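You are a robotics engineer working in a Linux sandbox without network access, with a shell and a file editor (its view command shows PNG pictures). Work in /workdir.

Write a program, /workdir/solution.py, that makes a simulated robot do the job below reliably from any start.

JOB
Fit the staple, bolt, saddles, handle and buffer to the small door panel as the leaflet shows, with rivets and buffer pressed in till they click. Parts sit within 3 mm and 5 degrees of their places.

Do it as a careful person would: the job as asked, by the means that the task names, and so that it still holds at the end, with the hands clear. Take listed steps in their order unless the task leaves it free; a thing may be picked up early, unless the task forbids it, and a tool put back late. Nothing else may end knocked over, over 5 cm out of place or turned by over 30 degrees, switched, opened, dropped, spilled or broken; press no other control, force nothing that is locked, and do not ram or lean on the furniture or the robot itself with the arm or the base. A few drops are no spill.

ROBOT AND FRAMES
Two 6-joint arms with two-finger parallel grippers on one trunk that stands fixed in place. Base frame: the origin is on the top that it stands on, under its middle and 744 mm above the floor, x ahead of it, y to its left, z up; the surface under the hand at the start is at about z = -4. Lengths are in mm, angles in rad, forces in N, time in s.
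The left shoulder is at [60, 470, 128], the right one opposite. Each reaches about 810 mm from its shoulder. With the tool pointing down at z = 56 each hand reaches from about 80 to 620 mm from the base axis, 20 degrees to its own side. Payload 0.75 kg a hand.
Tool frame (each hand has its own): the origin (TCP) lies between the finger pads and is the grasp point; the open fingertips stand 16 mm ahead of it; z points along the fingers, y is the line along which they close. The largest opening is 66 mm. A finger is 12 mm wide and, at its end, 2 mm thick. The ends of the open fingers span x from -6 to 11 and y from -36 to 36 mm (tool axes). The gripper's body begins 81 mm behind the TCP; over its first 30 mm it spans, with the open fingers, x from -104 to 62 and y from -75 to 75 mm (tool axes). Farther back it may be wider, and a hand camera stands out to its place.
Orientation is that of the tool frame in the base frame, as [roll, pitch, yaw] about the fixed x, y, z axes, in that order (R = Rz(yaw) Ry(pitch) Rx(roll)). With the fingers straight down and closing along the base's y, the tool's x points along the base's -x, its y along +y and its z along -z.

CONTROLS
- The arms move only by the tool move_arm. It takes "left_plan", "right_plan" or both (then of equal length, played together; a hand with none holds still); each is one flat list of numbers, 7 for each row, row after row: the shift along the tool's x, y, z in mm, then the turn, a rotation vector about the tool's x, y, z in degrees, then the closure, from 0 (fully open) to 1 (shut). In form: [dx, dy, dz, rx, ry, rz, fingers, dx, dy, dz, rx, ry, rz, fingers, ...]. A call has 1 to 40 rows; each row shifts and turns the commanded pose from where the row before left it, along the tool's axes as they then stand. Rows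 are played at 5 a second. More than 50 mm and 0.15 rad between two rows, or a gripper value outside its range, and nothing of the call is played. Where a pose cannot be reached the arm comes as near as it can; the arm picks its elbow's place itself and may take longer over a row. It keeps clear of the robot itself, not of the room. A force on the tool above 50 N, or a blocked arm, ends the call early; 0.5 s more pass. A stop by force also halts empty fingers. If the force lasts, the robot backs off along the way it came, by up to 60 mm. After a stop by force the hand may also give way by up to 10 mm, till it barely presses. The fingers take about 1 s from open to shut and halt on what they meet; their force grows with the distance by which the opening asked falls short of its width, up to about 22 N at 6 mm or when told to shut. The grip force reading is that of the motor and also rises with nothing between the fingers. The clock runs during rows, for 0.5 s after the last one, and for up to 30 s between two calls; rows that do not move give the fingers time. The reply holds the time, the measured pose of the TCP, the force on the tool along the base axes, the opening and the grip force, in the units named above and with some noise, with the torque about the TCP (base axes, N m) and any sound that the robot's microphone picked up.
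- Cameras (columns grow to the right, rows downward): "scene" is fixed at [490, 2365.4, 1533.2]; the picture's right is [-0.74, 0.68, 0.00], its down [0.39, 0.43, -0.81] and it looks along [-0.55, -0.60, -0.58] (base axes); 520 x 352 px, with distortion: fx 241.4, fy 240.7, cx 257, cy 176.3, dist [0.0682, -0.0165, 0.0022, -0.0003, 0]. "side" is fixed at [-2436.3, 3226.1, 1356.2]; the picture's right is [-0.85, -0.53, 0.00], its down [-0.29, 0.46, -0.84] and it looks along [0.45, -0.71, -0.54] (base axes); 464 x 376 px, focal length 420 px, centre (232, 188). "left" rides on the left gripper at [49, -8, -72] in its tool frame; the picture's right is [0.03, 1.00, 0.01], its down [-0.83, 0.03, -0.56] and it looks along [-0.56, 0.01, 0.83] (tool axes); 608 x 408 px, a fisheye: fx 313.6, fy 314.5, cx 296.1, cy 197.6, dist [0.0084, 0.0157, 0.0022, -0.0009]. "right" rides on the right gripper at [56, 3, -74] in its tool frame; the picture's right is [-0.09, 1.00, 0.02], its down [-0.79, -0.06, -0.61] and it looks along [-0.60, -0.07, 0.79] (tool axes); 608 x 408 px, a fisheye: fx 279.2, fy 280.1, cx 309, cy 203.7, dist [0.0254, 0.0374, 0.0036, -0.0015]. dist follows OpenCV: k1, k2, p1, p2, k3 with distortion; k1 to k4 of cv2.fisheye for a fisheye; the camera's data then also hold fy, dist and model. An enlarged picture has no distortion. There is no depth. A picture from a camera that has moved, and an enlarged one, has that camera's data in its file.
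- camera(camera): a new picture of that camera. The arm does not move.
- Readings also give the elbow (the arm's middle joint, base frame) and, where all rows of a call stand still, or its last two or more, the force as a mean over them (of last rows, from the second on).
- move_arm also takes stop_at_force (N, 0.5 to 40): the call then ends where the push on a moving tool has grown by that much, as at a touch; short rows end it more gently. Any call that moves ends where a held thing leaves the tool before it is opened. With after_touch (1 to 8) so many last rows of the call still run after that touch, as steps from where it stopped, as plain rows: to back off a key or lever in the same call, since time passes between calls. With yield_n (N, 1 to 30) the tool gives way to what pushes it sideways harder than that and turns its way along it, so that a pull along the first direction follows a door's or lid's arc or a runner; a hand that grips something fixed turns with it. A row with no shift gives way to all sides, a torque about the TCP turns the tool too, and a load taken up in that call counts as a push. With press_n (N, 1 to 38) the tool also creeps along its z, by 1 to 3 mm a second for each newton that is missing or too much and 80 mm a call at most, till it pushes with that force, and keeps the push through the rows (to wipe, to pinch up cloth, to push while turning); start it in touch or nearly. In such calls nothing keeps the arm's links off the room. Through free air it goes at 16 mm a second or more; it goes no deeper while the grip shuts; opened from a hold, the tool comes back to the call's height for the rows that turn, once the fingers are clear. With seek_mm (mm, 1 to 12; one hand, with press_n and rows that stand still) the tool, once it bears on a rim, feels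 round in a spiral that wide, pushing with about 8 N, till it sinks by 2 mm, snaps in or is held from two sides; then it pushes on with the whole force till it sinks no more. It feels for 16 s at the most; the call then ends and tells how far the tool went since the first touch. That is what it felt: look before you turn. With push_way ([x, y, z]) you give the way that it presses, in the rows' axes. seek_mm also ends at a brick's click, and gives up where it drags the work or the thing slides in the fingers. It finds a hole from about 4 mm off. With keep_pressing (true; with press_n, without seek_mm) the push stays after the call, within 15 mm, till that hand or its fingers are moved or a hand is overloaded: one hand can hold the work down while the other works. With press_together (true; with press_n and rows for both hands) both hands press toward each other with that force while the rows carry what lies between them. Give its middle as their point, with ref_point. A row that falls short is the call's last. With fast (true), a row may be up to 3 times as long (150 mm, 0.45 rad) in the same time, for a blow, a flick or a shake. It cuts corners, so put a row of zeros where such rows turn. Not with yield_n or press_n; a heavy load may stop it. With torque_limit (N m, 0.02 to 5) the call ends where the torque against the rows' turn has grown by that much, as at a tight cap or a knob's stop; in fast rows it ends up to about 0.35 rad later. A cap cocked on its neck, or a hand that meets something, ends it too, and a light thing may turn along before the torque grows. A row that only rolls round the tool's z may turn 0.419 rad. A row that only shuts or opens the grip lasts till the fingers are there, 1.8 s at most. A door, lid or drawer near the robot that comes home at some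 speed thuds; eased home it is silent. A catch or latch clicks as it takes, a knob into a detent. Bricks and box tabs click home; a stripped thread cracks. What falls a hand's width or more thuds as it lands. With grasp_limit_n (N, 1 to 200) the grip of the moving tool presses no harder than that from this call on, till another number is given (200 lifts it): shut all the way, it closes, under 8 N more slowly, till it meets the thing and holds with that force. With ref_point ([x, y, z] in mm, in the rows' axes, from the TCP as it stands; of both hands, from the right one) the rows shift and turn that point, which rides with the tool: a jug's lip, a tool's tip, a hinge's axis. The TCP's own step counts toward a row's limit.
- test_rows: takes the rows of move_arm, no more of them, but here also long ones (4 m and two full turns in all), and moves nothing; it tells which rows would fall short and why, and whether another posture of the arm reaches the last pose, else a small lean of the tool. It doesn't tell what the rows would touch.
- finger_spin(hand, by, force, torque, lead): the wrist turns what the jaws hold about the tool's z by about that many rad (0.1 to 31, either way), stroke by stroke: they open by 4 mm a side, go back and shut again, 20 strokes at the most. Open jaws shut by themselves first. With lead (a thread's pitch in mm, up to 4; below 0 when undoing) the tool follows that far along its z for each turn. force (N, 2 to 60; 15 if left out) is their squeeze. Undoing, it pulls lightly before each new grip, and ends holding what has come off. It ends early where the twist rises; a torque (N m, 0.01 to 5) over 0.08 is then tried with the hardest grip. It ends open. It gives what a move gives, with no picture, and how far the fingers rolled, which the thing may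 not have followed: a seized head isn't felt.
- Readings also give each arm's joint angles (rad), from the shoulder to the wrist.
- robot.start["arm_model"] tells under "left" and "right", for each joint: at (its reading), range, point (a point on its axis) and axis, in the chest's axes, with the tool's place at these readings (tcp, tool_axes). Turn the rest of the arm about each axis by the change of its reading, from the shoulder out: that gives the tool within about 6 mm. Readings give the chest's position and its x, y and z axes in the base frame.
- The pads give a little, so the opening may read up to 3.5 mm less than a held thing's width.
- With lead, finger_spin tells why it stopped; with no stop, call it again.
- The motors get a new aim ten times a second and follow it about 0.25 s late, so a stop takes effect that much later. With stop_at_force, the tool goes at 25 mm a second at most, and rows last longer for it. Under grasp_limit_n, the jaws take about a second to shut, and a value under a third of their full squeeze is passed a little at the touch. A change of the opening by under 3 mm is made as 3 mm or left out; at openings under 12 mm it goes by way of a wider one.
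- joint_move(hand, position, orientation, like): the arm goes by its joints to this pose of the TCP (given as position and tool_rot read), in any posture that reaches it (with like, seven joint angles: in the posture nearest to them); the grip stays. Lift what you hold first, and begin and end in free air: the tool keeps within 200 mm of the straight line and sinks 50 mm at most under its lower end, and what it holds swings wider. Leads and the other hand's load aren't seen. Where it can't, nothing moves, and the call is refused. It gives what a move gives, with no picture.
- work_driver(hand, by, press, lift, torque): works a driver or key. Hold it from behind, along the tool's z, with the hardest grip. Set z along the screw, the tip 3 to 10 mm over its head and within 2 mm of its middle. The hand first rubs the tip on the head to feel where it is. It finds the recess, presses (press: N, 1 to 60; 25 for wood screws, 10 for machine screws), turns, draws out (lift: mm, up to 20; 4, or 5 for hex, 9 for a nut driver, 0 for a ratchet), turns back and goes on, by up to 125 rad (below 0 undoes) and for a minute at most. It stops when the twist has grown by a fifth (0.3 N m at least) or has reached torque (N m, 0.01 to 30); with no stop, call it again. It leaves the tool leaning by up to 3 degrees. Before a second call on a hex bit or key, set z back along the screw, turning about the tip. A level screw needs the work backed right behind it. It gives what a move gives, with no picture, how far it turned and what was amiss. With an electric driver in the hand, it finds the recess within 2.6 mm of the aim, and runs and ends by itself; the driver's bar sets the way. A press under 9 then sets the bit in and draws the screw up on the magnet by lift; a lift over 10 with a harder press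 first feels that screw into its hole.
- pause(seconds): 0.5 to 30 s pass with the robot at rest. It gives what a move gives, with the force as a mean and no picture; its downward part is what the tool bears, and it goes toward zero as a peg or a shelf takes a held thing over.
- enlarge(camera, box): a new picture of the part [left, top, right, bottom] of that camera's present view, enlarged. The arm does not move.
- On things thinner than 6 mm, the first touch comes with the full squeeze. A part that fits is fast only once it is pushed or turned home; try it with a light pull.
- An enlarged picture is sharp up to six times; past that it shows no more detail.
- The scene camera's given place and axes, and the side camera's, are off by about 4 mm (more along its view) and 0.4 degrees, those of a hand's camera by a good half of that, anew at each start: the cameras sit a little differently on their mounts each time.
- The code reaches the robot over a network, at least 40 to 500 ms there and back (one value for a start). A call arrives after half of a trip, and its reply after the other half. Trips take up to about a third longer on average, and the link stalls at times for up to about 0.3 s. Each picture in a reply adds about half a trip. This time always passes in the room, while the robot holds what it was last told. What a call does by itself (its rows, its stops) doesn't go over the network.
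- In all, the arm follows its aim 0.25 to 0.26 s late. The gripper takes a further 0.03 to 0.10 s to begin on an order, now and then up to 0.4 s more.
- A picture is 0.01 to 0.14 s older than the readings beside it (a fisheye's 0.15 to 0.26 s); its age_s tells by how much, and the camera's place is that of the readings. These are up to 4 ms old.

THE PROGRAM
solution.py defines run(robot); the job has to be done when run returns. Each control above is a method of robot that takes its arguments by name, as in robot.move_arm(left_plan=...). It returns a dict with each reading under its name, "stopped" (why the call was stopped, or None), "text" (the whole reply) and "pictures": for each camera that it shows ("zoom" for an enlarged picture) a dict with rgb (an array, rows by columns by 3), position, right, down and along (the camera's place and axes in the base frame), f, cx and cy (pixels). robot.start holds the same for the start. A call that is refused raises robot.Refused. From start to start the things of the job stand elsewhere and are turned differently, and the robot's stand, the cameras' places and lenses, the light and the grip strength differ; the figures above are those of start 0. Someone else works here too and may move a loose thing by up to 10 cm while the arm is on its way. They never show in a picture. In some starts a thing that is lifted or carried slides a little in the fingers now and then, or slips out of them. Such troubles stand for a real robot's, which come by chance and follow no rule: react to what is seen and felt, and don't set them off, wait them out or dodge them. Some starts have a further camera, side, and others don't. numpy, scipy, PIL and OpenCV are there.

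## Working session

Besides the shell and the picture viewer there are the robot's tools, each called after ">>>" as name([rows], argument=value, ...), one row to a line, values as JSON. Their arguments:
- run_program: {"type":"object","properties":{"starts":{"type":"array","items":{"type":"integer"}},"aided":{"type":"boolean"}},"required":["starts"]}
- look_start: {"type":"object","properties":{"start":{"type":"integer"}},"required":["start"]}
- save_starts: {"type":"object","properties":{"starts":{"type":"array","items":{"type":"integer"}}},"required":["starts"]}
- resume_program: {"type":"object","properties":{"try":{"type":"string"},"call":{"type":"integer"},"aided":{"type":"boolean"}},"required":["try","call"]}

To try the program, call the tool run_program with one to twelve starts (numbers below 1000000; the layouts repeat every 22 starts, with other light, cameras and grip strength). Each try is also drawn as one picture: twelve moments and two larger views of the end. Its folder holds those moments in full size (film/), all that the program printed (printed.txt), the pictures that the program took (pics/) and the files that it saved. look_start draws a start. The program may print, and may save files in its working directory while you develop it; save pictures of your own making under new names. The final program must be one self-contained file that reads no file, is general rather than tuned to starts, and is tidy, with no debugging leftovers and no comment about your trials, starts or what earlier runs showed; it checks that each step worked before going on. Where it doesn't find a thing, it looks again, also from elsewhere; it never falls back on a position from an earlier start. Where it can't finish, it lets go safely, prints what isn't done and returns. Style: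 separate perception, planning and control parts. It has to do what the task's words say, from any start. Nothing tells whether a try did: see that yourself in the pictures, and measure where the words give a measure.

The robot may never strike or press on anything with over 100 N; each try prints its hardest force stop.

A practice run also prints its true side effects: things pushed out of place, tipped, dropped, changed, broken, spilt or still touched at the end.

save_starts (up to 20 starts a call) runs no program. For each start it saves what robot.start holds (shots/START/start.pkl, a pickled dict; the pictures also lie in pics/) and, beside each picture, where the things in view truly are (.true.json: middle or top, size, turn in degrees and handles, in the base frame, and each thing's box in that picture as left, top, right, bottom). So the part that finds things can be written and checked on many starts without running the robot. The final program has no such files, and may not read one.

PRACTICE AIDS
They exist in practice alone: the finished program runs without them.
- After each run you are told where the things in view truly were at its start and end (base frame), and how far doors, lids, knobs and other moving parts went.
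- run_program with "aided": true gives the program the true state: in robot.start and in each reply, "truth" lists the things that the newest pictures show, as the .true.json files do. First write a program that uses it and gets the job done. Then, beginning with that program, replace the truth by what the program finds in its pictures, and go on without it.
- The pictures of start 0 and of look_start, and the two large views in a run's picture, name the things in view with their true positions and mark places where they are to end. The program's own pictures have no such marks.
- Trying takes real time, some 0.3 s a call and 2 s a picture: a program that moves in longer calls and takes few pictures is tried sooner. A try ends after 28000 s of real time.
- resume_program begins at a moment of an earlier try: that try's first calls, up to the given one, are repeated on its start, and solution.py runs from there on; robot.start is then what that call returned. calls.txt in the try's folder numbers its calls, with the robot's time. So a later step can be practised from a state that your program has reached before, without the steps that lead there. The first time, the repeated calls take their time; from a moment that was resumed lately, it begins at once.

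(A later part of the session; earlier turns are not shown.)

```bash
cd /workdir && cat src/40_bench.py
```

```text
# ======================================================================================
# Perception: what stands and lies on the bench
# ======================================================================================

class Relief:
    """Height of the obstacles over the bench, in cells of 1 mm, widened by three margins."""
    CORNER = np.array([-250, -700])
    MARGINS = (1, 4, 10)

    def __init__(self, level, pieces):
        heights = np.full((1400, 1100), level, np.float32)
        for piece in sorted(pieces, key=lambda piece: piece[:, 2].max()):
            hull = cv2.convexHull(np.round(16 * (piece[:, :2] - self.CORNER)).astype(np.int32))
            cv2.fillConvexPoly(heights, hull, piece[:, 2].max(), shift=4)
        self.maps = {margin: cv2.dilate(heights, disc(margin)) for margin in self.MARGINS}

    def height(self, points, margin):
        x, y = (np.clip(points[..., k] - self.CORNER[k] + 0.5, 0, size - 1).astype(np.int32)
                for k, size in enumerate((1100, 1400)))
        return self.maps[margin][y, x]

    def clearance(self, points, margin):
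        """How far rows of points stay above everything within the margin."""
        return (points[..., 2] - self.height(points, margin)).min(-1)

    def hides(self, points, eye):
        slope = (eye - points) / np.maximum((eye - points)[..., 2:], 1.0)
        return self.clearance(points[..., None, :] + slope[..., None, :] * [[8], [16], [24]], 1) < 0


class Bench:
    """The table with its fixed things, the loose parts and the parts that are in their seats."""

    def __init__(self, calibration):
        self.panel, self.scale, self.holes = calibration.panel, calibration.scale, calibration.holes
        self.level = self.panel[2, 3] - PANEL_TOP * self.scale
        self.kinds = catalogue(self.scale)
        self.shoulders = np.array([calibration.arms[side].shoulder for side in SIDES])
        self.overviews = [photo for photo, _, _ in calibration.sightings]
        self.furniture = {kind: None for kind in furniture(self.scale)}
        self.leaflet = None
        self.loose, self.fitted = [], {}
        self.wood = {side: self._table_colour(side) for side in SIDES}

    def _table_colour(self, side):
        around = block(np.arange(-300, 301, 8), np.arange(-280, 100, 8), -PANEL_TOP)
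        around = apply(self.panel, self.scale * around[(abs(around[:, 0]) > 190) | (around[:, 1] < -175)])
        return np.median(np.vstack([photo.sample(photo.tone, photo.project(around[photo.shows(around)]))
                                    for photo in self.overviews if photo.side == side]), 0)

    def seat_pose(self, seat):
        return self.panel @ pose(turn(2, seat.yaw), self.scale * np.array(seat.position))

    def find_seated(self, photos, seat):
        """The part that stands at or near a seat, if one shows there."""
        kind, frame = self.kinds[seat.name], self.seat_pose(seat)
        spread = (1, 1, 2, 0.02, 0.02, 0.01) if kind.is_pin else (2, 2, 1, 0.03, 0.03, 0.05)
        seen = max((refine(photos, kind.seated, shifted(frame, lift * UP), spread, slack)
                    for lift, slack in ((0, 0.6), (1, 1.5), (3, 1.5))), key=lambda seen: seen.support)
        sure = certainty(photos[0], seen, self.wood[photos[0].side]) > 0.5 if kind.is_pin else seen.support > 0.36
        say(' seated', seat.name, tw(invert(frame) @ seen.pose), round(kind.distance(seen.pose, frame), 2), round(seen.support, 2), round(certainty(photos[0], seen, self.wood[photos[0].side]), 2))  #DEV
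        for k, photo in enumerate(photos): shot(photo, [seen], 'seated%d' % k)  #DEV
        return Sighting(kind, seen.pose, seen.support, seen.shown) if sure else None

    def missing(self):
        """The kinds of which fewer parts are known than the job needs."""
        known = [part.kind for part in self.loose + list(self.fitted.values())]
        return [kind for name, kind in self.kinds.items() if known.count(kind) < sum(s.name == name for s in SEATS)]

    def on_panel(self, points, border=0):
        local = apply(invert(self.panel), points)[..., :2]
        low, high = self.scale * PANEL_IN_JIG[0][[0, -1], :2]
        return ((local > low + border) & (local < high - border)).all(-1)

    def ground(self, point):
        """The spot on the panel or the table under a point."""
        return np.append(point[:2], self.panel[2, 3] if self.on_panel(point) else self.level)

    def wall_gap(self, points):
        """How far points keep from where walls may be: beside the arms' feet and behind the leaflet."""
        local = (points - self.panel[:3, 3]) @ self.panel[:3, :2]
        right, left = apply(invert(self.panel), self.shoulders)[:, 0]
        front = 110 if self.leaflet is None else apply(invert(self.panel), self.leaflet[0][:3, 3])[1]
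        return np.minimum(np.minimum(right + 105 - local[..., 0], local[..., 0] - left + 160), front + 180 - local[..., 1])

    def relief(self, without=None):
        pieces = [apply(self.panel, self.scale * piece) for piece in PANEL_IN_JIG]
        pieces += [ring(53, 45), ring(30, 70)]
        pieces += [loop + shoulder for shoulder in self.shoulders for loop in (ring(85, -60), ring(45, 20))]
        frame, width = self.leaflet or (self.panel @ pose(None, self.scale * np.array([0, 100, -PANEL_TOP])), 700)
        pieces += [apply(frame, block((-width / 2, width / 2), (depth, 0.48 * width), 1.4 * depth + 12))
                   for depth in np.arange(-2, 0.48 * width, 4)]
        for thing in self.loose + list(self.fitted.values()) + list(self.furniture.values()):
            if thing is not None and thing is not without:
                pieces += [apply(thing.pose, piece) for piece in thing.kind.pieces]
        return Relief(self.level, pieces)

    def landmarks(self, photo, point):
        """The fixed features of the panel that a photo shows round a point, as one shape."""
        solids = [lathe((2.2, 0), (0.6, 2.2)) + pip for pip in PANEL_PIPS]
        solids += [part.kind.solids[0] / self.scale + seat.position + 0.5 * UP for seat, part in self.fitted.items()
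                   if part.kind.is_pin]
        covered = [apply(part.pose, rim.mean(0)) for part in self.fitted.values() for rim in part.kind.rims]
        rims = PANEL_MARKS + [ring(3.8 if hole == 8 else 2.8) + PANEL_HOLES[hole] for hole in range(9)
                              if all(norm(self.holes[hole] - spot) > 8 for spot in covered)]

        def shown(shapes):
            centres = apply(self.panel, self.scale * np.array([shape.mean(0) for shape in shapes]))
            return list(itertools.compress(shapes, photo.shows(centres) & (norm(centres - point) < 130))) or shapes[:1]

        return Kind("landmarks", "steel", self.scale, [], shown(solids), rims=shown(rims))

    def drift(self, photo, point):
        """How far the panel round a point appears shifted in a photo, by the arm's remaining error."""
        marks = self.landmarks(photo, point)
        shifts = block(np.arange(-4, 4.1, 0.5), np.arange(-4, 4.1, 0.5), 0) @ photo.camera[:3, :3].T
        guesses = [guess for _, guess in best_guesses(photo, marks, self.panel[None], shifts, 0.7, 1)]
        seen = max((refine([photo], marks, guess, (1, 1, 1, 0.003, 0.003, 0.004), 0.8, self.panel, point)
                    for guess in guesses + [self.panel]), key=lambda seen: seen.support)
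        MARKS.append(Sighting(marks, self.panel, seen.support, seen.shown))  #DEV
        return (apply(seen.pose @ invert(self.panel), point) - point) * (seen.support > 0.25)

    def find_furniture(self, photo):
        """Looks for the rack and the stand, which stand square to the panel."""
        spot = photo.cast(np.array(photo.rgb.shape[:2]) / 2, self.level)
        span = np.arange(-270, 271, 3.0)
        shifts = block(span, span, 0)
        shifts = shifts[photo.shows(spot + shifts) & ~self.on_panel(spot + shifts, -40)]
        for kind, known in self.furniture.items():
            if not len(shifts) or (known and known.support * known.shown > 0.6):
                continue
            frames = kind.resting(self.panel[:3, :3] @ turn(2, np.arange(-4, 5, 2) * DEG), spot + shifts.mean(0))
            for _, guess in best_guesses(photo, kind, frames, shifts - shifts.mean(0), 3, 3):
                seen = refine([photo], kind, guess, (20, 20, 1, 0.005, 0.005, 0.05), 3)
                if seen.support > 0.55 and seen.support * seen.shown > (known.support * known.shown if known else 0.36):
                    self.furniture[kind] = known = seen

    def find_leaflet(self):
        """Finds the leaflet's lower edge: a long step from wood to paper beyond the panel."""
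        along, away = np.arange(-440, 441, 5.0), np.arange(95, 330, 2.0)
        floor = shifted(self.panel, -PANEL_TOP * self.scale * UP)
        cells = apply(floor, block(along, away, 0))
        votes, views = np.zeros(len(cells)), np.zeros(len(cells))
        for photo in self.overviews:
            shown = photo.shows(cells) & ~self.on_panel(photo.cast(photo.project(cells), self.panel[2, 3]), -3)
            pale = tint(photo.sample(photo.tone, photo.project(cells)), self.wood[photo.side])["steel"] > 0
            votes, views = votes + (shown & pale), views + shown
        paper = ((votes + 0.005) / (views + 0.01)).reshape(len(along), -1)
        best = 25
        for slant in np.arange(-9, 9.1, 0.5) * DEG:
            rows = np.arange(len(away)) + np.round(along * np.tan(slant) / 2).astype(int)[:, None]
            sheared = np.take_along_axis(paper, np.clip(rows, 0, len(away) - 1), 1)
            step = np.clip(2 * (sheared[:, 4:] - sheared[:, :-4]) - 1, 0, 1)
            row = step.sum(0).argmax()
            if step[:, row].sum() > best:
                best = step[:, row].sum()
                runs, count = ndimage.label(sheared[:, row + 3:row + 6].mean(1) > 0.35)
                run = along[runs == 1 + ndimage.sum(step[:, row], runs, range(1, count + 1)).argmax()]
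                middle = (run.mean(), away[row + 2] + run.mean() * np.tan(slant), 0)
                self.leaflet = floor @ pose(turn(2, slant), middle), np.ptp(run) + 8

    def suspects(self, photo, thorough):
        """Rough sightings, in an overview, of parts that are not known yet."""
        relief, wood = self.relief(), self.wood[photo.side]
        density = photo.density(photo.cast(np.array(photo.rgb.shape[:2]) / 2, self.level))
        found = []
        for colour, pixel in coloured_spots(photo, wood, np.clip(density, 0.8, 3)):
            spot = photo.cast(pixel, self.panel[2, 3] + 4) - 4 * UP
            if not self.on_panel(spot):
                spot = photo.cast(pixel, self.level + 4) - 4 * UP
            elif colour == "steel":
                continue
            if relief.height(spot, 1) > spot[2] + 40 or self.wall_gap(spot) < -20 or spot[0] < -90:
                continue
            known = found + self.loose + list(self.fitted.values())
            if any(covers(photo, part, pixel) for part in known if part.kind.colour == colour or not thorough):
                continue
            seen = self.identify(photo, [kind for kind in self.missing() if kind.colour == colour], spot, 0.4, thorough)
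            if seen and seen.support > 0.36 and (thorough or relief.clearance(apply(seen.pose, seen.kind.points), 1) > -20):
                found.append(seen)
        return sorted(found + (self.strays(photo) if thorough else []), key=lambda seen: -seen.support)

    def strays(self, photo):
        """Rough sightings of missing steel parts on the panel, whose colour they share."""
        kinds = [kind for kind in self.missing() if kind.colour == "steel"]
        spots = apply(self.panel, self.scale * block(np.arange(-130, 140, 52), np.arange(-110, 50, 50), 0))
        spots = spots[photo.shows(spots)]
        for part in self.loose + list(self.fitted.values()):
            if part.kind in kinds:
                photo = photo.without(part.kind.pieces, part.pose, 2)
        sightings = [self.identify(photo, [kind], spot, 32 / kind.radius, True) for kind in kinds for spot in spots]
        return sorted((seen for seen in sightings if seen and seen.shown > 0.5), key=lambda seen: -seen.support)[:1]

    def identify(self, photo, kinds, spot, stray, thorough=False):
        """The best fitting part of these kinds that lies near a spot, if any is likely."""
        sightings = [refine([photo], kind, guess, lying_spread(kind), 0.5 + kind.radius / 30)
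                     for kind in kinds for face in kind.faces[:None if thorough else 1]
                     for score, guess in guess_lying(photo, kind, face, spot, 7 + stray * kind.radius)
                     if score > (0.45 if thorough else 0.55)]
        sightings = [seen for seen in sightings if certainty(photo, seen, self.wood[photo.side]) > 0.52]
        return max(sightings, key=lambda seen: seen.support + 0.2 * (seen.kind.name == "bolt"), default=None)

    def find_again(self, photo, part):
        """A loose part in a close photo, if it is still about where it was."""
        kind, step = part.kind, np.clip(part.kind.radius / 25, 1.0, 2.0)
        span = np.arange(-8, 8.1) * step
        guesses = [guess for _, guess in best_guesses(photo, kind, part.pose[None], block(span, span, 0), step, 1)]
        sightings = [refine([photo], kind, guess, (20, 20, 0.3, 0.015, 0.015, 0.5), 0.5 + kind.radius / 30)
                     for guess in guesses + [part.pose]]
        sightings = [seen for seen in sightings if certainty(photo, seen, self.wood[photo.side]) > 0.52]
        anew = self.identify(photo, [kind], self.ground(part.middle), 15 / kind.radius)
        seen = max(sightings + [anew] * bool(anew), key=lambda seen: seen.support - 0.05 * (seen is anew), default=None)
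        return seen if seen and seen.support > max(0.36, 0.55 * part.support) and seen.shown > 0.3 else None

    def lies_plainly(self, seen):
        """Whether a part is clearly seen to lie on its usual face on the bare table or panel."""
        kind = seen.kind
        under = self.relief(seen).height(apply(seen.pose, kind.probes), 1).max()
        return (seen.support > 0.55 and under < self.ground(seen.middle)[2] + 1
                and abs(angle_between(seen.pose[:3, 2], UP) - angle_between(kind.lying[:, 2], UP)) < 4 * DEG)

    def grounded(self, seen, eye):
        """The part moved along the line of sight till it touches the table or panel, if it nearly does."""
        gap = apply(seen.pose, seen.kind.points)[:, 2].min() - self.ground(seen.middle)[2]
        ray = seen.middle - eye
        frame = shifted(seen.pose, -gap * (gap < 3) * ray / ray[2])
        return Sighting(seen.kind, seen.kind.rolled_level(frame), seen.support, seen.shown)


def covers(photo, part, pixel):
    """Whether a part appears at a pixel, or within a few mm of it."""
    near = 4 * photo.density(part.middle)
    if norm(photo.project(part.middle) - pixel) > (1 + part.kind.radius / 3) * near:
        return False
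    return photo.sample(photo.cover(part.kind.pieces, part.pose), pixel + lathe((near / 2, 0), (near, 0))[:, :2]).any()
```

```bash
cd /workdir && cat src/50_planning.py src/60_control.py
```

```text
# ======================================================================================
# Planning
# ======================================================================================

HOVER = 40.0    # height from which the hand looks before it goes down
STROKE = 22.0   # how far a part is raked


@dataclass
class Move:
    """One carry of a part: to its seat, or to a spot from which it can be gripped anew."""
    part: Sighting
    side: str
    grip: Grip
    target: np.ndarray
    final: bool
    cost: float
    leeway: float = 0.0


def other(side):
    return SIDES[1 - SIDES.index(side)]


def distance_to_link(points, first, last):
    """Distances of rows of points from the line between two joints."""
    link, points = (last - first)[..., None, :], points - first[..., None, :]
    share = np.clip((points * link).sum(-1) / (link * link).sum(-1), 0, 1)
    return norm(points - share[..., None] * link)


class Planner:
    """Chooses grips, viewpoints and paths. Without a bench it only knows to stay high."""

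    def __init__(self, calibration, bench=None, without=None):
        self.calibration, self.bench = calibration, bench
        self.relief = bench.relief(without) if bench else Relief(
            40, [block((x, 850), (-700, 700), 1.4 * (x - 380)) for x in range(400, 700, 10)])

    def parked(self, side):
        sign = self.calibration.arms[side].sign
        return self.calibration.arms[side].inverse(pose(turn(2, sign * np.pi / 2) @ turn(1, np.pi - 0.4),
                                                        [300, -sign * 390, 230]))

    def trunk_gap(self, side, q):
        """How far the hand keeps from where the robot would halt it: at its arm's foot and at the mast."""
        arm = self.calibration.arms[side]
        hull = np.vstack([HAND[::2], finger_points(23, 23)[::3]])
        girth = np.select([hull[:, 2] > -60, (abs(hull[:, 0]) < 21) & (hull[:, 2] > -99)], [9, 4], -3)
        points = apply(arm.forward(q), hull)
        beyond = np.stack([norm((points - arm.shoulder)[..., :2]) - 88, points[..., 2] - 67], -1)
        gaps = [norm(np.maximum(beyond, 0)) - 25, distance_to_link(points, 0 * UP, 66 * UP) - 37,
                distance_to_link(points, *MAST) - 18]
        return (np.min(gaps, 0) - girth).min(-1)

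    def body_gaps(self, side, q, load=None):
        """How far the hand's body and the arm stay above things, and how far from walls and the robot."""
        arm = self.calibration.arms[side]
        elbow, wrist, _, tool = arm.frames(q + self.calibration.offsets(side, q))
        points = apply(self.calibration.tool(side, q), HAND)
        forearm = wrist[:, None] + np.linspace(0, 0.7, 8)[:, None] * (elbow - wrist)[:, None] - 65 * UP
        above = self.relief.clearance(np.concatenate([points, forearm], 1), 10)
        outer = HAND[norm(HAND[:, :2]) > 55][::2]
        outer = apply(tool, outer if load is None else np.vstack([outer, load]))
        gaps = [distance_to_link(outer, elbow, wrist) - 36, distance_to_link(outer, arm.shoulder, elbow) - 50,
                distance_to_link(outer, *MAST) - 15, 290 - arm.sign * outer[..., 1]]
        if self.bench:
            corner = arm.shoulder + 300 * (turn(2, arm.sign * q[:, :1]) @ turn(1, q[:, 1:2]))[..., 2]
            gaps += [self.bench.wall_gap(points), self.bench.wall_gap(corner) - 25]
        return above, np.minimum(np.hstack(gaps).min(1), self.trunk_gap(side, q))

    def costs(self, side, tools, fingers, leeway=0.0):
        """How awkward tool poses are, when they are approached from above; infinite if impossible."""
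        arm = self.calibration.arms[side]
        q, over = self.calibration.joints(side, np.array([tools, shifted(tools, HOVER * UP)]))
        slack = np.minimum(arm.slack(q), arm.slack(over))
        costs = np.full(len(tools), np.inf)
        able = np.nonzero((slack > 0.02 - leeway / 40) & (abs(q - over).max(1) < 0.6) & (tools[:, 2, 2] < -0.4))[0]
        if len(able):
            above, beside = self.body_gaps(side, q[able])
            beside = np.minimum(beside, self.trunk_gap(side, over[able]))
            tips = apply(tools[able], fingers)
            clear = (above > 5 - 2 * leeway) & (beside > -2 * leeway) & (self.relief.clearance(tips, 1) > -1.2 - leeway)
            watcher = self.calibration.tool(other(side), self.parked(other(side))) @ self.calibration.mount(other(side))
            screens = angle_between(tools[able, :3, 2], tips[:, 0] - watcher[:3, 3]) < 45 * DEG
            costs[able] = np.where(clear, 0, np.inf) + (
                1.5 * (self.relief.clearance(tips, 4) < -1.2) + 3 * np.exp(-abs(above) / 12) + np.exp(-abs(beside) / 10)
                + 2 * np.exp(-slack[able] / 0.15) + 3 * (1 + tools[able, 2, 2])
                + 4 * (screens & self.bench.on_panel(tips[:, 0])))
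        return costs

    def hold_costs(self, kind, holds, frames, leeway=0.0):
        """Cost of holding a part in each pose (rows) with each pair of hand and grip (columns)."""
        strain = {}
        for side, arm in self.calibration.arms.items():
            beyond = norm((frames[:, :3, 3] - arm.shoulder)[:, :2]) - kind.reach
            strain[side] = np.exp(np.minimum(beyond / 18, 4))
        return np.transpose([grip.cost / 2 + strain[side] + self.costs(side, frames @ grip.tool, grip.fingers, leeway)
                             for side, grip in holds])

    def stopovers(self, kind, attitude, count):
        """Poses in which a part could be set down free on the table."""
        x, y, yaw = grid(np.arange(100, 541, 20), np.arange(-460, 461, 20), np.arange(0, 360, 15) * DEG)
        spots = np.column_stack([x, y, np.full(len(x), self.bench.level)])
        order = np.random.default_rng(0).permutation(len(x))[:15 * count]
        frames = kind.resting(turn(2, yaw[order]) @ attitude, spots[order])
        points = np.concatenate([apply(frames, kind.probes), spots[order, None] + lathe((12, 0), (26, 0))], 1)
        free = self.relief.height(points, 10).max(1) < self.bench.level + 1
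        free &= abs(points[:, :, None, :2] - self.bench.shoulders[:, :2]).max(-1).min((1, 2)) > 140
        return frames[free & (points[..., 0].min(1) > 20)][:count]

    def next_move(self, part, seat, failed, detour, leeway):
        """The first carry of the cheapest way to a seat, straight or by a detour. Failed grips count against it."""
        kind = part.kind
        holds = list(itertools.product(SIDES, kind.grips))
        taking = self.hold_costs(kind, holds, part.pose[None], leeway)[0]
        taking += [sum(2 * grip.likeness(tried) for hand, tried in failed if hand == side and tried in kind.grips)
                   for side, grip in holds]
        keep = [k for k, (_, grip) in enumerate(holds) if grip.seats or k in np.argsort(taking)[:8]]
        holds, taking = [holds[k] for k in keep], taking[keep]
        targets = shifted(self.bench.seat_pose(seat), kind.proud * UP) @ kind.symmetries
        leaving = np.where([grip.seats for _, grip in holds], self.hold_costs(kind, holds, targets, leeway), np.inf)
        detour = detour and np.isfinite(taking.min() + leaving.min())
        if detour:
            stops = self.stopovers(kind, kind.lying, 400)
            holding, onward = self.hold_costs(kind, holds, stops), leaving
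            for _ in range(3):
                onward = np.vstack([leaving, holding + 4 + (holding + onward.min(0)).min(1, keepdims=True)])
            targets, leaving = np.vstack([targets, stops]), onward
        total = taking + leaving
        target, hold = np.unravel_index(total.argmin(), total.shape)
        moves = [Move(part, *holds[hold], targets[target], target < kind.turns, total.min(), leeway)]
        if detour and not np.isfinite(total.min()):
            moves += [self.laying(part, side, grip, invert(grip.tool), cost + 30)
                      for (side, grip), cost in zip(holds, taking) if np.isfinite(cost)]
        return min(moves, key=lambda move: move.cost)

    def laying(self, part, side, grip, held, cost=0.0):
        """A carry that lets a part go, as it sits in the hand, as nearly on its usual face as can be."""
        kind, pointing = part.kind, held[2, :3]
        flat = min(kind.lying @ kind.symmetries[:, :3, :3], key=lambda attitude: attitude[2] @ pointing)
        best = Move(part, side, grip, part.pose, False, np.inf)
        for tilt in np.linspace(0, swing(flat @ pointing, -UP), 12):
            stops = self.stopovers(kind, Rotation.from_rotvec(tilt).as_matrix() @ flat, 150)
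            sunk = self.bench.level - apply(stops @ invert(held), grip.fingers)[..., 2].min(initial=self.bench.level)
            stops = shifted(stops, sunk * UP)
            costs = (self.costs(side, stops @ invert(held), grip.fingers) + cost + 30 * norm(tilt) + sunk
                     + norm(stops[:, :3, 3] - part.middle) / 100)
            if costs.min(initial=np.inf) < best.cost:
                best = Move(part, side, grip, stops[costs.argmin()], False, costs.min())
        return best

    def raking(self, part):
        """The hand, the tool pose and the stroke with which shut fingertips drag a part out of a corner."""
        points = apply(part.pose, part.kind.points)
        top = points[points[:, 2] > points[:, 2].max() - 1].mean(0)
        heading, tilt, flip, lean = (DEG * angle for angle in grid(np.arange(0, 360, 15), (0, 20), (0, 180), (-20, 0, 20)))
        ways = turn(2, heading)[..., 1]
        rotations = turn(2, heading) @ turn(0, -tilt) @ turn(2, flip) @ turn(1, np.pi - lean)
        tools = pose(rotations, top - 2 * ways - UP - rotations @ FINGERTIP)
        trail = points[::3] + ways[:, None, None] * [[[5]], [[12]], [[20]]]
        crowding = sum((self.relief.height(trail, margin) > part.middle[2]).mean((1, 2)) for margin in Relief.MARGINS)
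        costs = np.array([sum(self.costs(side, shifted(tools, way * ways), finger_points(0, 1), 1.0)
                              for way in (0, STROKE)) for side in SIDES])
        costs += 60 * crowding + 2 * abs(lean) - 2 * ways @ unit(self.bench.panel[:3, 3] - top)
        if not np.isfinite(costs.min()):
            raise Setback(f"the {part.kind.name} is out of reach")
        side, best = np.unravel_index(costs.argmin(), costs.shape)
        return SIDES[side], tools[best], STROKE * ways[best]

    def pressing(self, point, busy):
        """The hand and the tool pose that put the shut fingertips on a point."""
        yaw, lean = grid(np.arange(0, 360, 15) * DEG, np.array([0, -10, 10]) * DEG)
        rotations = turn(2, yaw) @ turn(1, np.pi - lean)
        tools = pose(rotations, point - rotations @ FINGERTIP)
        costs = np.array([self.costs(side, tools, finger_points(0, 4)) + (side != busy)
                          + abs(self.calibration.joints(side, tools)[:, 5]) / 10 for side in SIDES])
        if not np.isfinite(costs.min()):
            raise Setback("there is no room to press")
        side, best = np.unravel_index(costs.argmin(), costs.shape)
        return SIDES[side], tools[best]

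    def viewpoints(self, side, targets, distance, yaw, pitch, roll=0.0):
        """Joint angles that aim the camera at targets, and which of them are free."""
        rotation = turn(2, yaw) @ turn(1, np.pi - pitch) @ turn(0, roll)
        sight = self.calibration.mount(side)[:3, 3] + distance * turn(1, -0.3)[:, 2]
        tools = pose(rotation, targets - rotation @ sight)
        q = self.calibration.joints(side, tools)
        above, beside = self.body_gaps(side, q)
        above = np.minimum(above, self.relief.clearance(apply(tools, finger_points(0, 66)[::5]), 10))
        return q, (self.calibration.arms[side].slack(q) > 0.05) & (above > 35) & (beside > 10)

    def viewpoint(self, side, target, distance, *wanted):
        """The free view of a target that is nearest to a wanted yaw, pitch and roll (degrees), if any."""
        angles = grid(np.arange(-180, 180, 15), np.arange(-30, 61, 10), np.arange(-30, 31, 15))
        q, free = self.viewpoints(side, target, distance, *(DEG * angle for angle in angles))
        off = abs((np.transpose(angles) - wanted + 180) % 360 - 180) @ [0.4, 1, 1]
        return q[free][off[free].argmin()] if free.any() else None

    def two_views(self, target, distance):
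        """A hand and two of its postures that show a target from above and from some 30 degrees aside."""
        angles = grid(np.arange(-180, 180, 20) * DEG, np.arange(-45, 46, 15) * DEG, np.arange(-30, 31, 15) * DEG)
        choices = []
        for side in SIDES:
            q, free = self.viewpoints(side, target, distance, *angles)
            eyes = apply(self.calibration.tool(side, q), self.calibration.mount(side)[:3, 3])
            q, rays = q[free], eyes[free] - target
            hidden = self.relief.hides(target + ring(8, 2)[::3], eyes[free, None]).mean(1)
            costs = (4 * angle_between(rays, UP)[:, None] + 6 * abs(angle_between(rays[:, None], rays) - 32 * DEG)
                     + 0.5 * abs(q[:, None] - q).sum(2) + 2 * hidden + 2 * hidden[:, None] + 0.3 * abs(q[:, 3]))
            if len(q) > 1:
                choices.append((costs.min(), side, q[list(np.unravel_index(costs.argmin(), costs.shape))]))
        return min(choices, key=lambda choice: choice[0], default=(0, None, []))[1:]

    def route(self, side, start, goal, width, load=None):
        """Joint waypoints to a goal, as low as is safe for the hand and the points of its load."""
        arm, chance = self.calibration.arms[side], np.random.default_rng(0)
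        carried = finger_points(width, width)[::2]
        carried = carried if load is None else np.vstack([carried, load])

        def raised(q, height):
            lifted = arm.inverse(shifted(arm.forward(q), height * UP))
            return np.append(np.clip(lifted, arm.low, arm.high)[:3], q[3:])

        def detour():
            aside = chance.normal([0, -0.4, 0, 0, 0, 0], [0.5, 0.3, 0.3, 0.4, 0.3, 0.2])
            vias = np.clip(start + np.sort(chance.random((2, 6)), 0) * (goal - start) + aside, arm.low, arm.high)
            return [raised(start, chance.uniform(15, 70)), *vias, raised(goal, chance.uniform(15, 70)), goal]

        def margin(path):
            q = np.vstack([np.linspace(a, b, int(abs(a - b).max() / 0.03) + 2) for a, b in zip([start] + path, path)])
            above, beside = self.body_gaps(side, q, load)
            above = np.minimum(above, self.relief.clearance(apply(self.calibration.tool(side, q), carried), 10))
            steps = np.arange(len(q))
            needed = np.minimum(np.minimum(above[0] + steps, above[-1] + steps[::-1]) - 4, 20)
            return min((above - needed).min(), beside.min() - min(beside[0], beside[-1], 4) + 4)

        paths = [[goal]] + [[raised(start, height), raised(goal, height), goal] for height in (30, 70, 130)]
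        paths += sorted((detour() for _ in range(250)), key=lambda path: norm(np.diff(path, axis=0)).sum())
        margins = []
        for path in paths:
            margins.append(margin(path))
            if margins[-1] >= 0:
                break
        if max(margins) < -14:
            raise Setback("no clear path was found")
        return paths[np.argmax(margins)]


class Lookout:
    """Chooses overviews so that the places that matter most, and were seen least, come into view."""

    def __init__(self, planner):
        self.planner, bench = planner, planner.bench
        cells = block(np.arange(-50, 631, 20), np.arange(-560, 561, 20), bench.level)
        cells[:, 2] = planner.relief.height(cells, 1)
        self.cells = cells[(cells[:, 2] < bench.level + 40) & (bench.wall_gap(cells) > 0)] + 2 * UP
        self.interest = np.exp(-(norm((self.cells[:, :2] - [290, -40]) / [290, 520])) ** 4)
        x, y, yaw, pitch = grid(np.arange(60, 541, 96), np.arange(-450, 451, 100), np.arange(0, 360, 45), (-12, 12))
        targets = np.column_stack([x, y, np.full(len(x), bench.level)])
        self.views, sights = [], []
        for side in SIDES:
            sample = next(photo for photo in bench.overviews if photo.side == side)
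            q, free = planner.viewpoints(side, targets, 320, yaw * DEG, pitch * DEG)
            self.views += [(side, joints) for joints in q[free]]
            sights += [self.sight(sample, tool) for tool in planner.calibration.tool(side, q[free])]
        self.sights = np.array(sights)

    def sight(self, photo, tool):
        """How well (0 to 1) such a photo would show each cell, if taken from this tool pose."""
        eye = apply(tool @ invert(photo.tool), photo.eye)
        shown = photo.shows(apply(photo.tool @ invert(tool), self.cells + ring(14)[::8, None])).all(0)
        steep = np.clip(4 * unit(eye - self.cells)[:, 2] - 2.4, 0, 1) * (norm(eye - self.cells) < 480)
        return steep * (shown & ~self.planner.relief.hides(self.cells, eye))

    def note(self, photo):
        self.interest *= 1 - 0.9 * self.sight(photo, photo.tool)

    def attend(self, point, radius, weight):
        """Makes the cells round a point matter as much as so many unseen ones."""
        bell = np.exp(-(norm(self.cells[:, :2] - point[:2]) / radius) ** 2)
        self.interest += weight * bell / max(bell.sum(), 1.0)

    def next_view(self, side, q):
        effort = [abs(joints - q).max() if other == side else 8 for other, joints in self.views]
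        best = np.argmax(self.sights @ self.interest / np.add(effort, 8))
        self.sights[best] = 0
        return self.views[best]
# ======================================================================================
# Control
# ======================================================================================

class Arm:
    """Drives one soft arm. Its command leads each joint by the sag and the friction that hold it back."""
    FRICTION = np.array([2.5, 12, 7, 2.7, 4, 4.5]) * 1e-3   # rad
    GIVE = np.array([2, 1.9, 1.7, 9, 6, 9]) * 1e-3          # rad per N m
    SPAN = 66.0

    def __init__(self, robot, side, calibration):
        self.robot, self.side, self.calibration = robot, side, calibration
        self.kinematics = calibration.arms[side]
        self.lens = robot.start["pictures"][side]
        self.lag = np.array([-self.FRICTION, self.FRICTION])
        self.closure, self.clicks = 0.0, 0
        self._note(robot.start)
        self.command, self.command_known = self.kinematics.forward(self.q), False

    def _note(self, reply):
        self.reply = reply
        self.q = self.kinematics.inverse(stated_tool(reply, self.side))
        self.width = reply[self.side + "_width"]
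        self.force = norm(reply.get(self.side + "_mean force", reply[self.side + "_contact_force"]))
        self.clicks += any(word in str(reply.get("heard")) for word in ("snap", "click"))
        if reply.get('heard') or reply.get('stopped'): say('!!', reply.get('heard'), reply.get('stopped'))  #DEV

    @property
    def tool(self):
        return self.calibration.tool(self.side, self.q)

    @property
    def lead(self):
        """How far the command is ahead of each joint, apart from the sag."""
        return self.kinematics.inverse(self.command) - self._aim(self.q, 0)

    def _aim(self, q, lead):
        return q - self.GIVE * self.kinematics.gravity(q) + lead

    def _play(self, aims, step=35.0, rest=1, **options):
        """Takes the command through these joint angles, at so many mm a row."""
        joints = [self.kinematics.inverse(self.command)]
        for aim in aims:
            fine = self.kinematics.forward(np.linspace(joints[-1], aim, 21))
            moves = 20 * to_twist(invert(fine[:-1]) @ fine[1:])
            count = max(norm(moves[:, :3]).max() / step, norm(moves[:, 3:]).max() / 0.14,
                        abs(aim - joints[-1]).max() / 0.2)
            joints += list(np.linspace(joints[-1], aim, int(count) + 2)[1:])
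        rows = []
        for frame in self.kinematics.forward(np.array(joints))[1:]:
            twist = to_twist(invert(self.command) @ frame)
            shift, spin = np.round(twist[:3], 1), np.round(twist[3:] / DEG, 2)
            self.command = self.command @ from_twist(np.append(shift, spin * DEG))
            rows.append([*shift, *spin, self.closure])
        rows += [[0.0] * 6 + [self.closure]] * rest
        for first in range(0, len(rows), 40):
            plan = {self.side + "_plan": np.ravel(rows[first:first + 40]).tolist()}
            self._note(self.robot.move_arm(**plan, **options))
            if self.reply["stopped"] or "out of reach" in self.reply["text"]:
                self.command = self.kinematics.forward(self._aim(self.q, 0))
                raise Setback(f"the {self.side} arm {self.reply['stopped'] or 'fell short'}")

    def reset(self, q):
        """Goes to a posture in free air from any posture, which also renews the command."""
        command = self.kinematics.forward(self._aim(q, 0))
        self._note(self.robot.joint_move(
            hand=self.side, position=command[:3, 3].tolist(), like=np.insert(q, 2, 0).tolist(),
            orientation=Rotation.from_matrix(command[:3, :3]).as_euler("xyz").tolist()))
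        self.command, self.command_known = command, True

    def follow(self, path, step=35.0, rest=2, free=True):
        """Goes through joint waypoints. In free air it learns how far each joint lags."""
        lead, aims, last, moved = self.lead, [], self.q, np.zeros(6)
        for q in path:
            moved = np.where(abs(q - last) > 3e-4, np.sign(q - last), moved)
            last = np.where(abs(q - last) > 3e-4, q, last)
            lead = np.where(moved, self.lag[(moved > 0).astype(int), range(6)], lead)
            aims.append(self._aim(q, lead))
        self._play(aims, step, rest)
        if free:
            surprise = np.clip(self.lead - lead, -0.012, 0.012)
            self.lag[(moved > 0).astype(int), range(6)] += 0.35 * surprise * abs(moved)

    def glide(self, tool, step=6.0, rest=2, free=True):
        """Goes straight to a tool pose, at so many mm a row."""
        here = self.tool
        twist = to_twist(invert(here) @ tool)
        shares = np.linspace(0, 1, int(norm(twist[:3]) / step) + 2)[1:]
        path = self.calibration.joints(self.side, np.array([here @ from_twist(share * twist) for share in shares]))
        if abs(np.diff(np.vstack([self.q, path]), axis=0)).max() > 1 or self.kinematics.slack(path[-1]) < -0.07:
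            raise Setback(f"the {self.side} arm is at the end of its reach")
        self.follow(path, rest=rest, free=free)

    def settle(self, tool, point=FINGERTIP, tolerance=0.6):
        """Goes to a tool pose and corrects till a point on the tool is in place, above all sideways."""
        for _ in range(8):
            miss = (apply(self.tool, point) - apply(tool, point)) * [1, 1, 0.3]
            if norm(miss) < tolerance and norm(to_twist(invert(tool) @ self.tool)[3:]) < 0.012:
                break
            self.glide(tool)
        say('   settle', _, apply(self.tool, point) - apply(tool, point))  #DEV

    def press(self, tool):
        """Pushes straight down with the fingertips at a pose, ever harder till it clicks, and eases off."""
        q, clicks = self.calibration.joints(self.side, tool), self.clicks
        torque = -self.kinematics.jacobian(q, apply(tool, FINGERTIP))[2] / 1000
        lead = np.clip(torque / 0.03, -1, 1) * self.FRICTION
        self.glide(tool, 2.0, free=False)
        for push in range(5, 100, 5):
            strayed = apply(self.tool, FINGERTIP) - apply(tool, FINGERTIP)
            if self.clicks > clicks or self.force > 43 or norm(strayed[:2]) > 4.5 or strayed[2] < -4:
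                break
            self._play([self._aim(q, lead + push * self.GIVE * torque)], 2.0, rest=3)
        say(' press', push - 5, round(self.force, 1), strayed, self.clicks - clicks)  #DEV
        self._play([self._aim(q, 0)], 8.0, rest=0)

    def rise(self, height):
        self.glide(shifted(self.tool, height * UP), 8.0, rest=0, free=False)

    def spread(self, width):
        self.closure = float(np.clip(round(1 - width / self.SPAN, 3), 0, 1))
        self._play([], rest=2)

    def photo(self, target=None, radius=1000.0):
        """An enlarged picture of a ball round a point, or the widest one of what lies ahead."""
        camera = self.tool @ self.calibration.mount(self.side)
        x, y, z = apply(invert(camera), apply(self.tool, [-45, 0, 230]) if target is None else target)
        lens, off = self.lens, np.arctan2(np.hypot(x, y), z)
        bent = off * (1 + sum(k * off ** (2 * n + 2) for n, k in enumerate(lens["dist"])))
        centre = np.array([lens["cx"], lens["cy"]]) + lens["f"] * bent * unit([x, y])
        size = np.array(lens["rgb"].shape[1::-1])
        half = np.clip(lens["f"] * np.arctan(radius / norm([x, y, z])), 40, 165)
        centre = np.clip(centre, half, size - half)
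        box = [int(edge) for edge in (*(centre - half), *(centre + half))]
        picture = self.robot.enlarge(camera=self.side, box=box)["pictures"]["zoom"]
        self.q = self.kinematics.inverse(stated_camera(picture) @ invert(self.calibration.mounts[self.side]))
        return Photo(picture, self.side, self.q, self.width, self.calibration)
```

```bash
cd /workdir && sed -n 1,240p src/70_job.py
```

```text
# ======================================================================================
# The job
# ======================================================================================

@dataclass
class Load:
    """The part in the working hand: the carry that it was taken for, and its pose in the tool's frame."""
    move: Move
    held: np.ndarray


class Job:
    PATIENCE = 14   # tries for one seat
    # Distance, yaw, pitch and roll of the right hand's calibration views; the left hand's are mirrored.
    CALIBRATION_VIEWS = ((260, -40, -5, -15), (230, 10, 20, 15), (300, 50, 35, 0), (200, 100, 40, 0),
                         (220, 90, -15, 0), (260, 130, 10, -25), (240, 175, -10, 10))
    # Whether detours are allowed, the leeway on clearances (mm), a cost that is good enough and one that is bearable.
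    PLANNING_PASSES = ((False, 0, 4, 11), (True, 0, 14, np.inf), (True, 1.5, 14, np.inf), (True, 3, 14, np.inf))

    def __init__(self, robot):
        self.robot, self.calibration = robot, Calibration(robot.start)
        self.arms = {side: Arm(robot, side, self.calibration) for side in SIDES}
        self.bench, self.surveyed = None, False
        self.busy = None        # the side that is not parked
        self.load = None
        self.hint = None        # where a missing part was last
        self.failed = []        # pairs of side and grip that led to a setback
        self.clicked = set()

    def planner(self, without=None):
        return Planner(self.calibration, self.bench, without)

    def travel(self, side, q, load=None, opening=None):
        """Takes one arm to a posture, after parking the other."""
        if self.busy not in (None, side):
            self.park()
        arm, self.busy = self.arms[side], side
        if not arm.command_known:
            with contextlib.suppress(self.robot.Refused):
                arm.reset(arm.q)
        path = self.planner().route(side, arm.q, q, max(arm.width, opening or 0), load)
        if opening is not None:
            arm.closure = round(1 - opening / arm.SPAN, 3)
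        arm.follow(path, rest=4)
        return arm

    def park(self):
        if self.busy:
            self.travel(self.busy, self.planner().parked(self.busy), opening=Arm.SPAN)
            self.busy = None

    def calibrate(self):
        for side, arm in self.arms.items():
            arm.reset(self.planner().parked(side))
        for side in SIDES[::-1]:
            self.find_panel(side)
            sign = self.arms[side].kinematics.sign
            for distance, yaw, pitch, roll in self.CALIBRATION_VIEWS:
                middle = apply(self.calibration.panel, PANEL_MIDDLE)
                q = self.planner().viewpoint(side, middle, distance, sign * yaw, pitch, sign * roll)
                if q is not None:
                    self.calibration.learn(self.travel(side, q).photo(middle, 150))
        self.bench = Bench(self.calibration)

    def find_panel(self, side):
        for yaw, y in itertools.product((0, 60, -60), (0, -110, 110)):
            known = self.calibration.placing is not None
            target = apply(self.calibration.panel, PANEL_MIDDLE) + [0, y / 3, 0] if known else np.array([290, y, 25])
            q = self.planner().viewpoint(side, target, 330, yaw, -10, 0)
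            if q is not None and self.calibration.learn(self.travel(side, q).photo()):
                return
        raise Setback("the panel was not found")

    def study(self, arm, photo, lookout, thorough):
        """Enlarges whatever in an overview may be a missing part. Gives those that remain in doubt."""
        bench, doubtful = self.bench, []
        for suspect in bench.suspects(photo, thorough):
            if not self.candidates(suspect):
                continue
            if suspect.shown < 0.75:
                lookout.attend(suspect.middle, 25, 10 * suspect.support)
                continue
            close = arm.photo(suspect.middle, suspect.kind.radius + 20)
            seen = bench.identify(close, self.candidates(suspect), bench.ground(suspect.middle), 0.05, thorough)
            say(' suspect', suspect.kind.name, suspect.middle, round(suspect.support, 2), seen and (seen.kind.name, round(seen.support, 2), round(seen.shown, 2), bench.lies_plainly(seen)))  #DEV
            shot(close, [seen], 'study')  #DEV
            if seen and seen.shown > 0.7 and bench.lies_plainly(seen):
                bench.loose.append(bench.grounded(seen, close.eye))
            elif seen or (thorough and suspect.kind.colour != "brass"):
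                doubtful.append(seen or suspect)
        return doubtful

    def candidates(self, suspect):
        """The missing kinds that a suspect may be; none if it is known already."""
        if any(norm(part.middle - suspect.middle) < 7 for part in self.bench.loose):
            return []
        return [kind for kind in self.bench.missing()
                if kind.colour == suspect.kind.colour and abs(kind.radius - suspect.kind.radius) < 20]

    def examine(self, suspect):
        """Looks at a suspect closely from two sides and notes the part, if it is one."""
        bench, kinds, radius = self.bench, self.candidates(suspect), suspect.kind.radius
        side, views = self.planner().two_views(suspect.middle, 165 + radius) if kinds else (None, [])
        photos = [self.travel(side, q, opening=Arm.SPAN).photo(suspect.middle, radius + 30) for q in views]
        sightings = [find_anyhow(photos, kind, suspect.middle) for kind in kinds if photos]
        seen = max(filter(None, sightings), key=lambda seen: seen.support, default=None)
        if seen: say(' examined', seen.kind.name, seen.middle, 'tilt', round(angle_between(seen.pose[:3, 2], UP) / DEG), 'gap', round(apply(seen.pose, seen.kind.points)[:, 2].min() - bench.ground(seen.middle)[2], 1), round(seen.support, 2), round(certainty(photos[0], seen, bench.wood[side]), 2))  #DEV
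        for k, photo in enumerate(photos): shot(photo, [seen], 'exam%d' % k)  #DEV
        if seen and seen.support > 0.42 and certainty(photos[0], seen, bench.wood[side]) > 0.6:
            bench.loose.append(bench.grounded(seen, photos[0].eye))

    def search(self, thorough, hint=None):
        """Takes overviews, first round a hint, till all parts are known."""
        bench, lookout, doubtful, examined = self.bench, Lookout(self.planner()), [], []
        if hint is None:
            lookout.interest[bench.on_panel(lookout.cells)] *= 0.1
        else:
            lookout.attend(hint, 45, 5000)
            lookout.attend(hint, 130, 5000)
        for count in range(24):
            side = self.busy or SIDES[0]
            arm = self.travel(*lookout.next_view(side, self.arms[side].q), opening=Arm.SPAN)
            photo = arm.photo()
            say('overview', count, arm.side, [kind.name for kind in bench.missing()])  #DEV
            lookout.note(photo)
            if not thorough:
                bench.overviews.append(photo)
                bench.find_leaflet()
                bench.find_furniture(photo)
            doubtful += self.study(arm, photo, lookout, thorough)
            photo.edge_maps.clear()
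            if thorough or all(bench.furniture.values()) or count > 10:
                for suspect in sorted(doubtful, key=lambda suspect: -suspect.support):
                    if sum(norm(suspect.middle - point) < 15 for point in examined) < 1 + count // 12:
                        examined.append(suspect.middle)
                        self.examine(suspect)
            if not bench.missing() and (thorough or all(bench.furniture.values())):
                return

    def choose(self, seat):
        """The next carry for a seat, of the loose part that is easiest to bring there; at no finite cost if there is none."""
        parts, moves = [part for part in self.bench.loose if part.kind.name == seat.name], []
        if not parts:
            raise Setback(f"no {seat.name} is in sight")
        for detour, leeway, enough, bearable in self.PLANNING_PASSES:
            for part in parts:
                moves.append(self.planner(part).next_move(part, seat, self.failed, detour, leeway))
                if moves[-1].cost < enough:
                    break
            best = min(moves, key=lambda move: move.cost)
            if best.cost < bearable:
                break
        say('move', seat.name, SEATS.index(seat), best.side, best.final, round(best.cost, 1), best.part.middle, 'grip', best.part.kind.grips.index(best.grip), 'to', best.target[:3, 3], 'leeway', leeway)  #DEV
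        return best

    def lose(self, part):
        """Forgets where a loose part lies, so that it is looked for again."""
        if part in self.bench.loose:
            self.bench.loose.remove(part)
        self.hint = part.middle

    def hover(self, side, tool, opening, part):
        """Brings the hand over a part and looks at it again. Gives how far it lies from where it seemed to."""
        kind, over = part.kind, self.calibration.joints(side, shifted(tool, HOVER * UP))
        photo = self.travel(side, over, opening=opening).photo(part.middle, kind.radius + 20)
        seen = self.bench.find_again(photo, part)
        shot(photo, [seen], 'pick')  #DEV
        if not seen:
            self.lose(part)
            raise Setback(f"the {kind.name} is no longer where it was")
        say(' pick moved', seen.middle - part.middle, round(kind.distance(seen.pose, part.pose), 1), round(seen.support, 2), round(seen.shown, 2), round(part.support, 2))  #DEV
        before, part.pose = part.pose, kind.rolled_level(kind.aligned(seen.pose, part.pose))
        return kind.distance(part.pose, before)

    def approach(self, move):
        """Brings the hand over a part. Tells whether the planned grip still suits it."""
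        part, grip = move.part, move.grip
        off = self.hover(move.side, part.pose @ grip.tool, grip.opening, part)
        cost = self.planner(part).costs(move.side, (part.pose @ grip.tool)[None], grip.fingers, move.leeway + 1.5)[0]
        return off < (8 if np.isfinite(cost) else 1)

    def rake(self, part):
        """Drags a part that cannot be gripped into the open, and looks for it there."""
        self.lose(part)
        side, tool, stroke = self.planner().raking(part)
        before = part.pose
        if self.hover(side, tool, 0, part) < 6:
            arm, tool = self.arms[side], part.pose @ invert(before) @ tool
            arm.glide(shifted(tool, 18 * UP))
            arm.settle(shifted(tool, 8 * UP))
            arm.glide(shifted(tool, -0.5 * UP), 2.0, free=False)
            say(' rake from', apply(arm.tool, FINGERTIP) - apply(tool, FINGERTIP), stroke, arm.force)  #DEV
            arm.glide(shifted(tool, stroke - UP), 2.5, free=False)
            say(' rake to', apply(arm.tool, FINGERTIP) - apply(tool, FINGERTIP), arm.force)  #DEV
            arm.rise(HOVER)
        self.search(True, self.hint)

    def pick(self, move):
        """Takes up the part that the hand is over."""
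        arm, part, grip, kind = self.arms[move.side], move.part, move.grip, move.part.kind
        tool = part.pose @ grip.tool
        self.lose(part)
        arm.glide(shifted(tool, 26 * UP))
        arm.settle(shifted(tool, 15 * UP), tolerance=0.9)
        arm.glide(shifted(tool, -2 * UP * kind.is_pin), 3.0, free=False)
        say(' at grip', apply(arm.tool, FINGERTIP) - apply(tool, FINGERTIP), arm.reply.get(arm.side + '_mean force'))  #DEV
        held = invert(arm.tool) @ part.pose
        held[1, 3] -= apply(held @ grip.tool, FINGERTIP)[1]
        arm.spread(0)
        say(' shut', arm.width, round(grip.width, 1), apply(arm.tool, FINGERTIP) - apply(tool, FINGERTIP))  #DEV
        if not grip.fits(arm.width):
            arm.spread(grip.opening)
            raise Setback(f"the grip on the {kind.name} failed")
        self.load = Load(move, held)
        arm.rise(HOVER)

    def watch(self, arm, point, kind, frame):
        """Photos by both hands of a part near a point of the panel, each set right by the landmarks there."""
        middle = (point + frame[:3, 3]) / 2
        radius = max(kind.radius + 15, 55)
        photos = [arm.photo(middle, radius),
                  self.arms[other(arm.side)].photo(middle, radius).without(sum(hand_pieces(arm.width), []), arm.tool, 1.5)]
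        for photo in photos:
            drift = self.bench.drift(photo.without(kind.pieces, frame, 2.5), point)
            say('  drift', photo.side, drift, round(MARKS[-1].support, 2), round(MARKS[-1].shown, 2))  #DEV
            photo.correct(-drift)
        return photos

    def gauge(self, arm, move):
        """Measures the part in the hand. Gives the tool pose that puts it on its target."""
        kind, load = move.part.kind, self.load
        if move.final and not move.grip.fits(arm.width):
            raise Setback(f"the {kind.name} has slipped in the hand")
        if move.final:
            photos = self.watch(arm, move.target[:3, 3], kind, arm.tool @ load.held)
        else:
            photos = [arm.photo(apply(arm.tool @ load.held, kind.middle), kind.radius + 20)]
        seen = find_held(photos, kind, load.held)
        say(' held', tw(invert(photos[0].tool @ load.held) @ seen.pose), round(seen.support, 2), arm.width)  #DEV
        for k, photo in enumerate(photos): shot(photo, [seen] + MARKS[-1:] * int(move.final), 'held%d' % k)  #DEV
```

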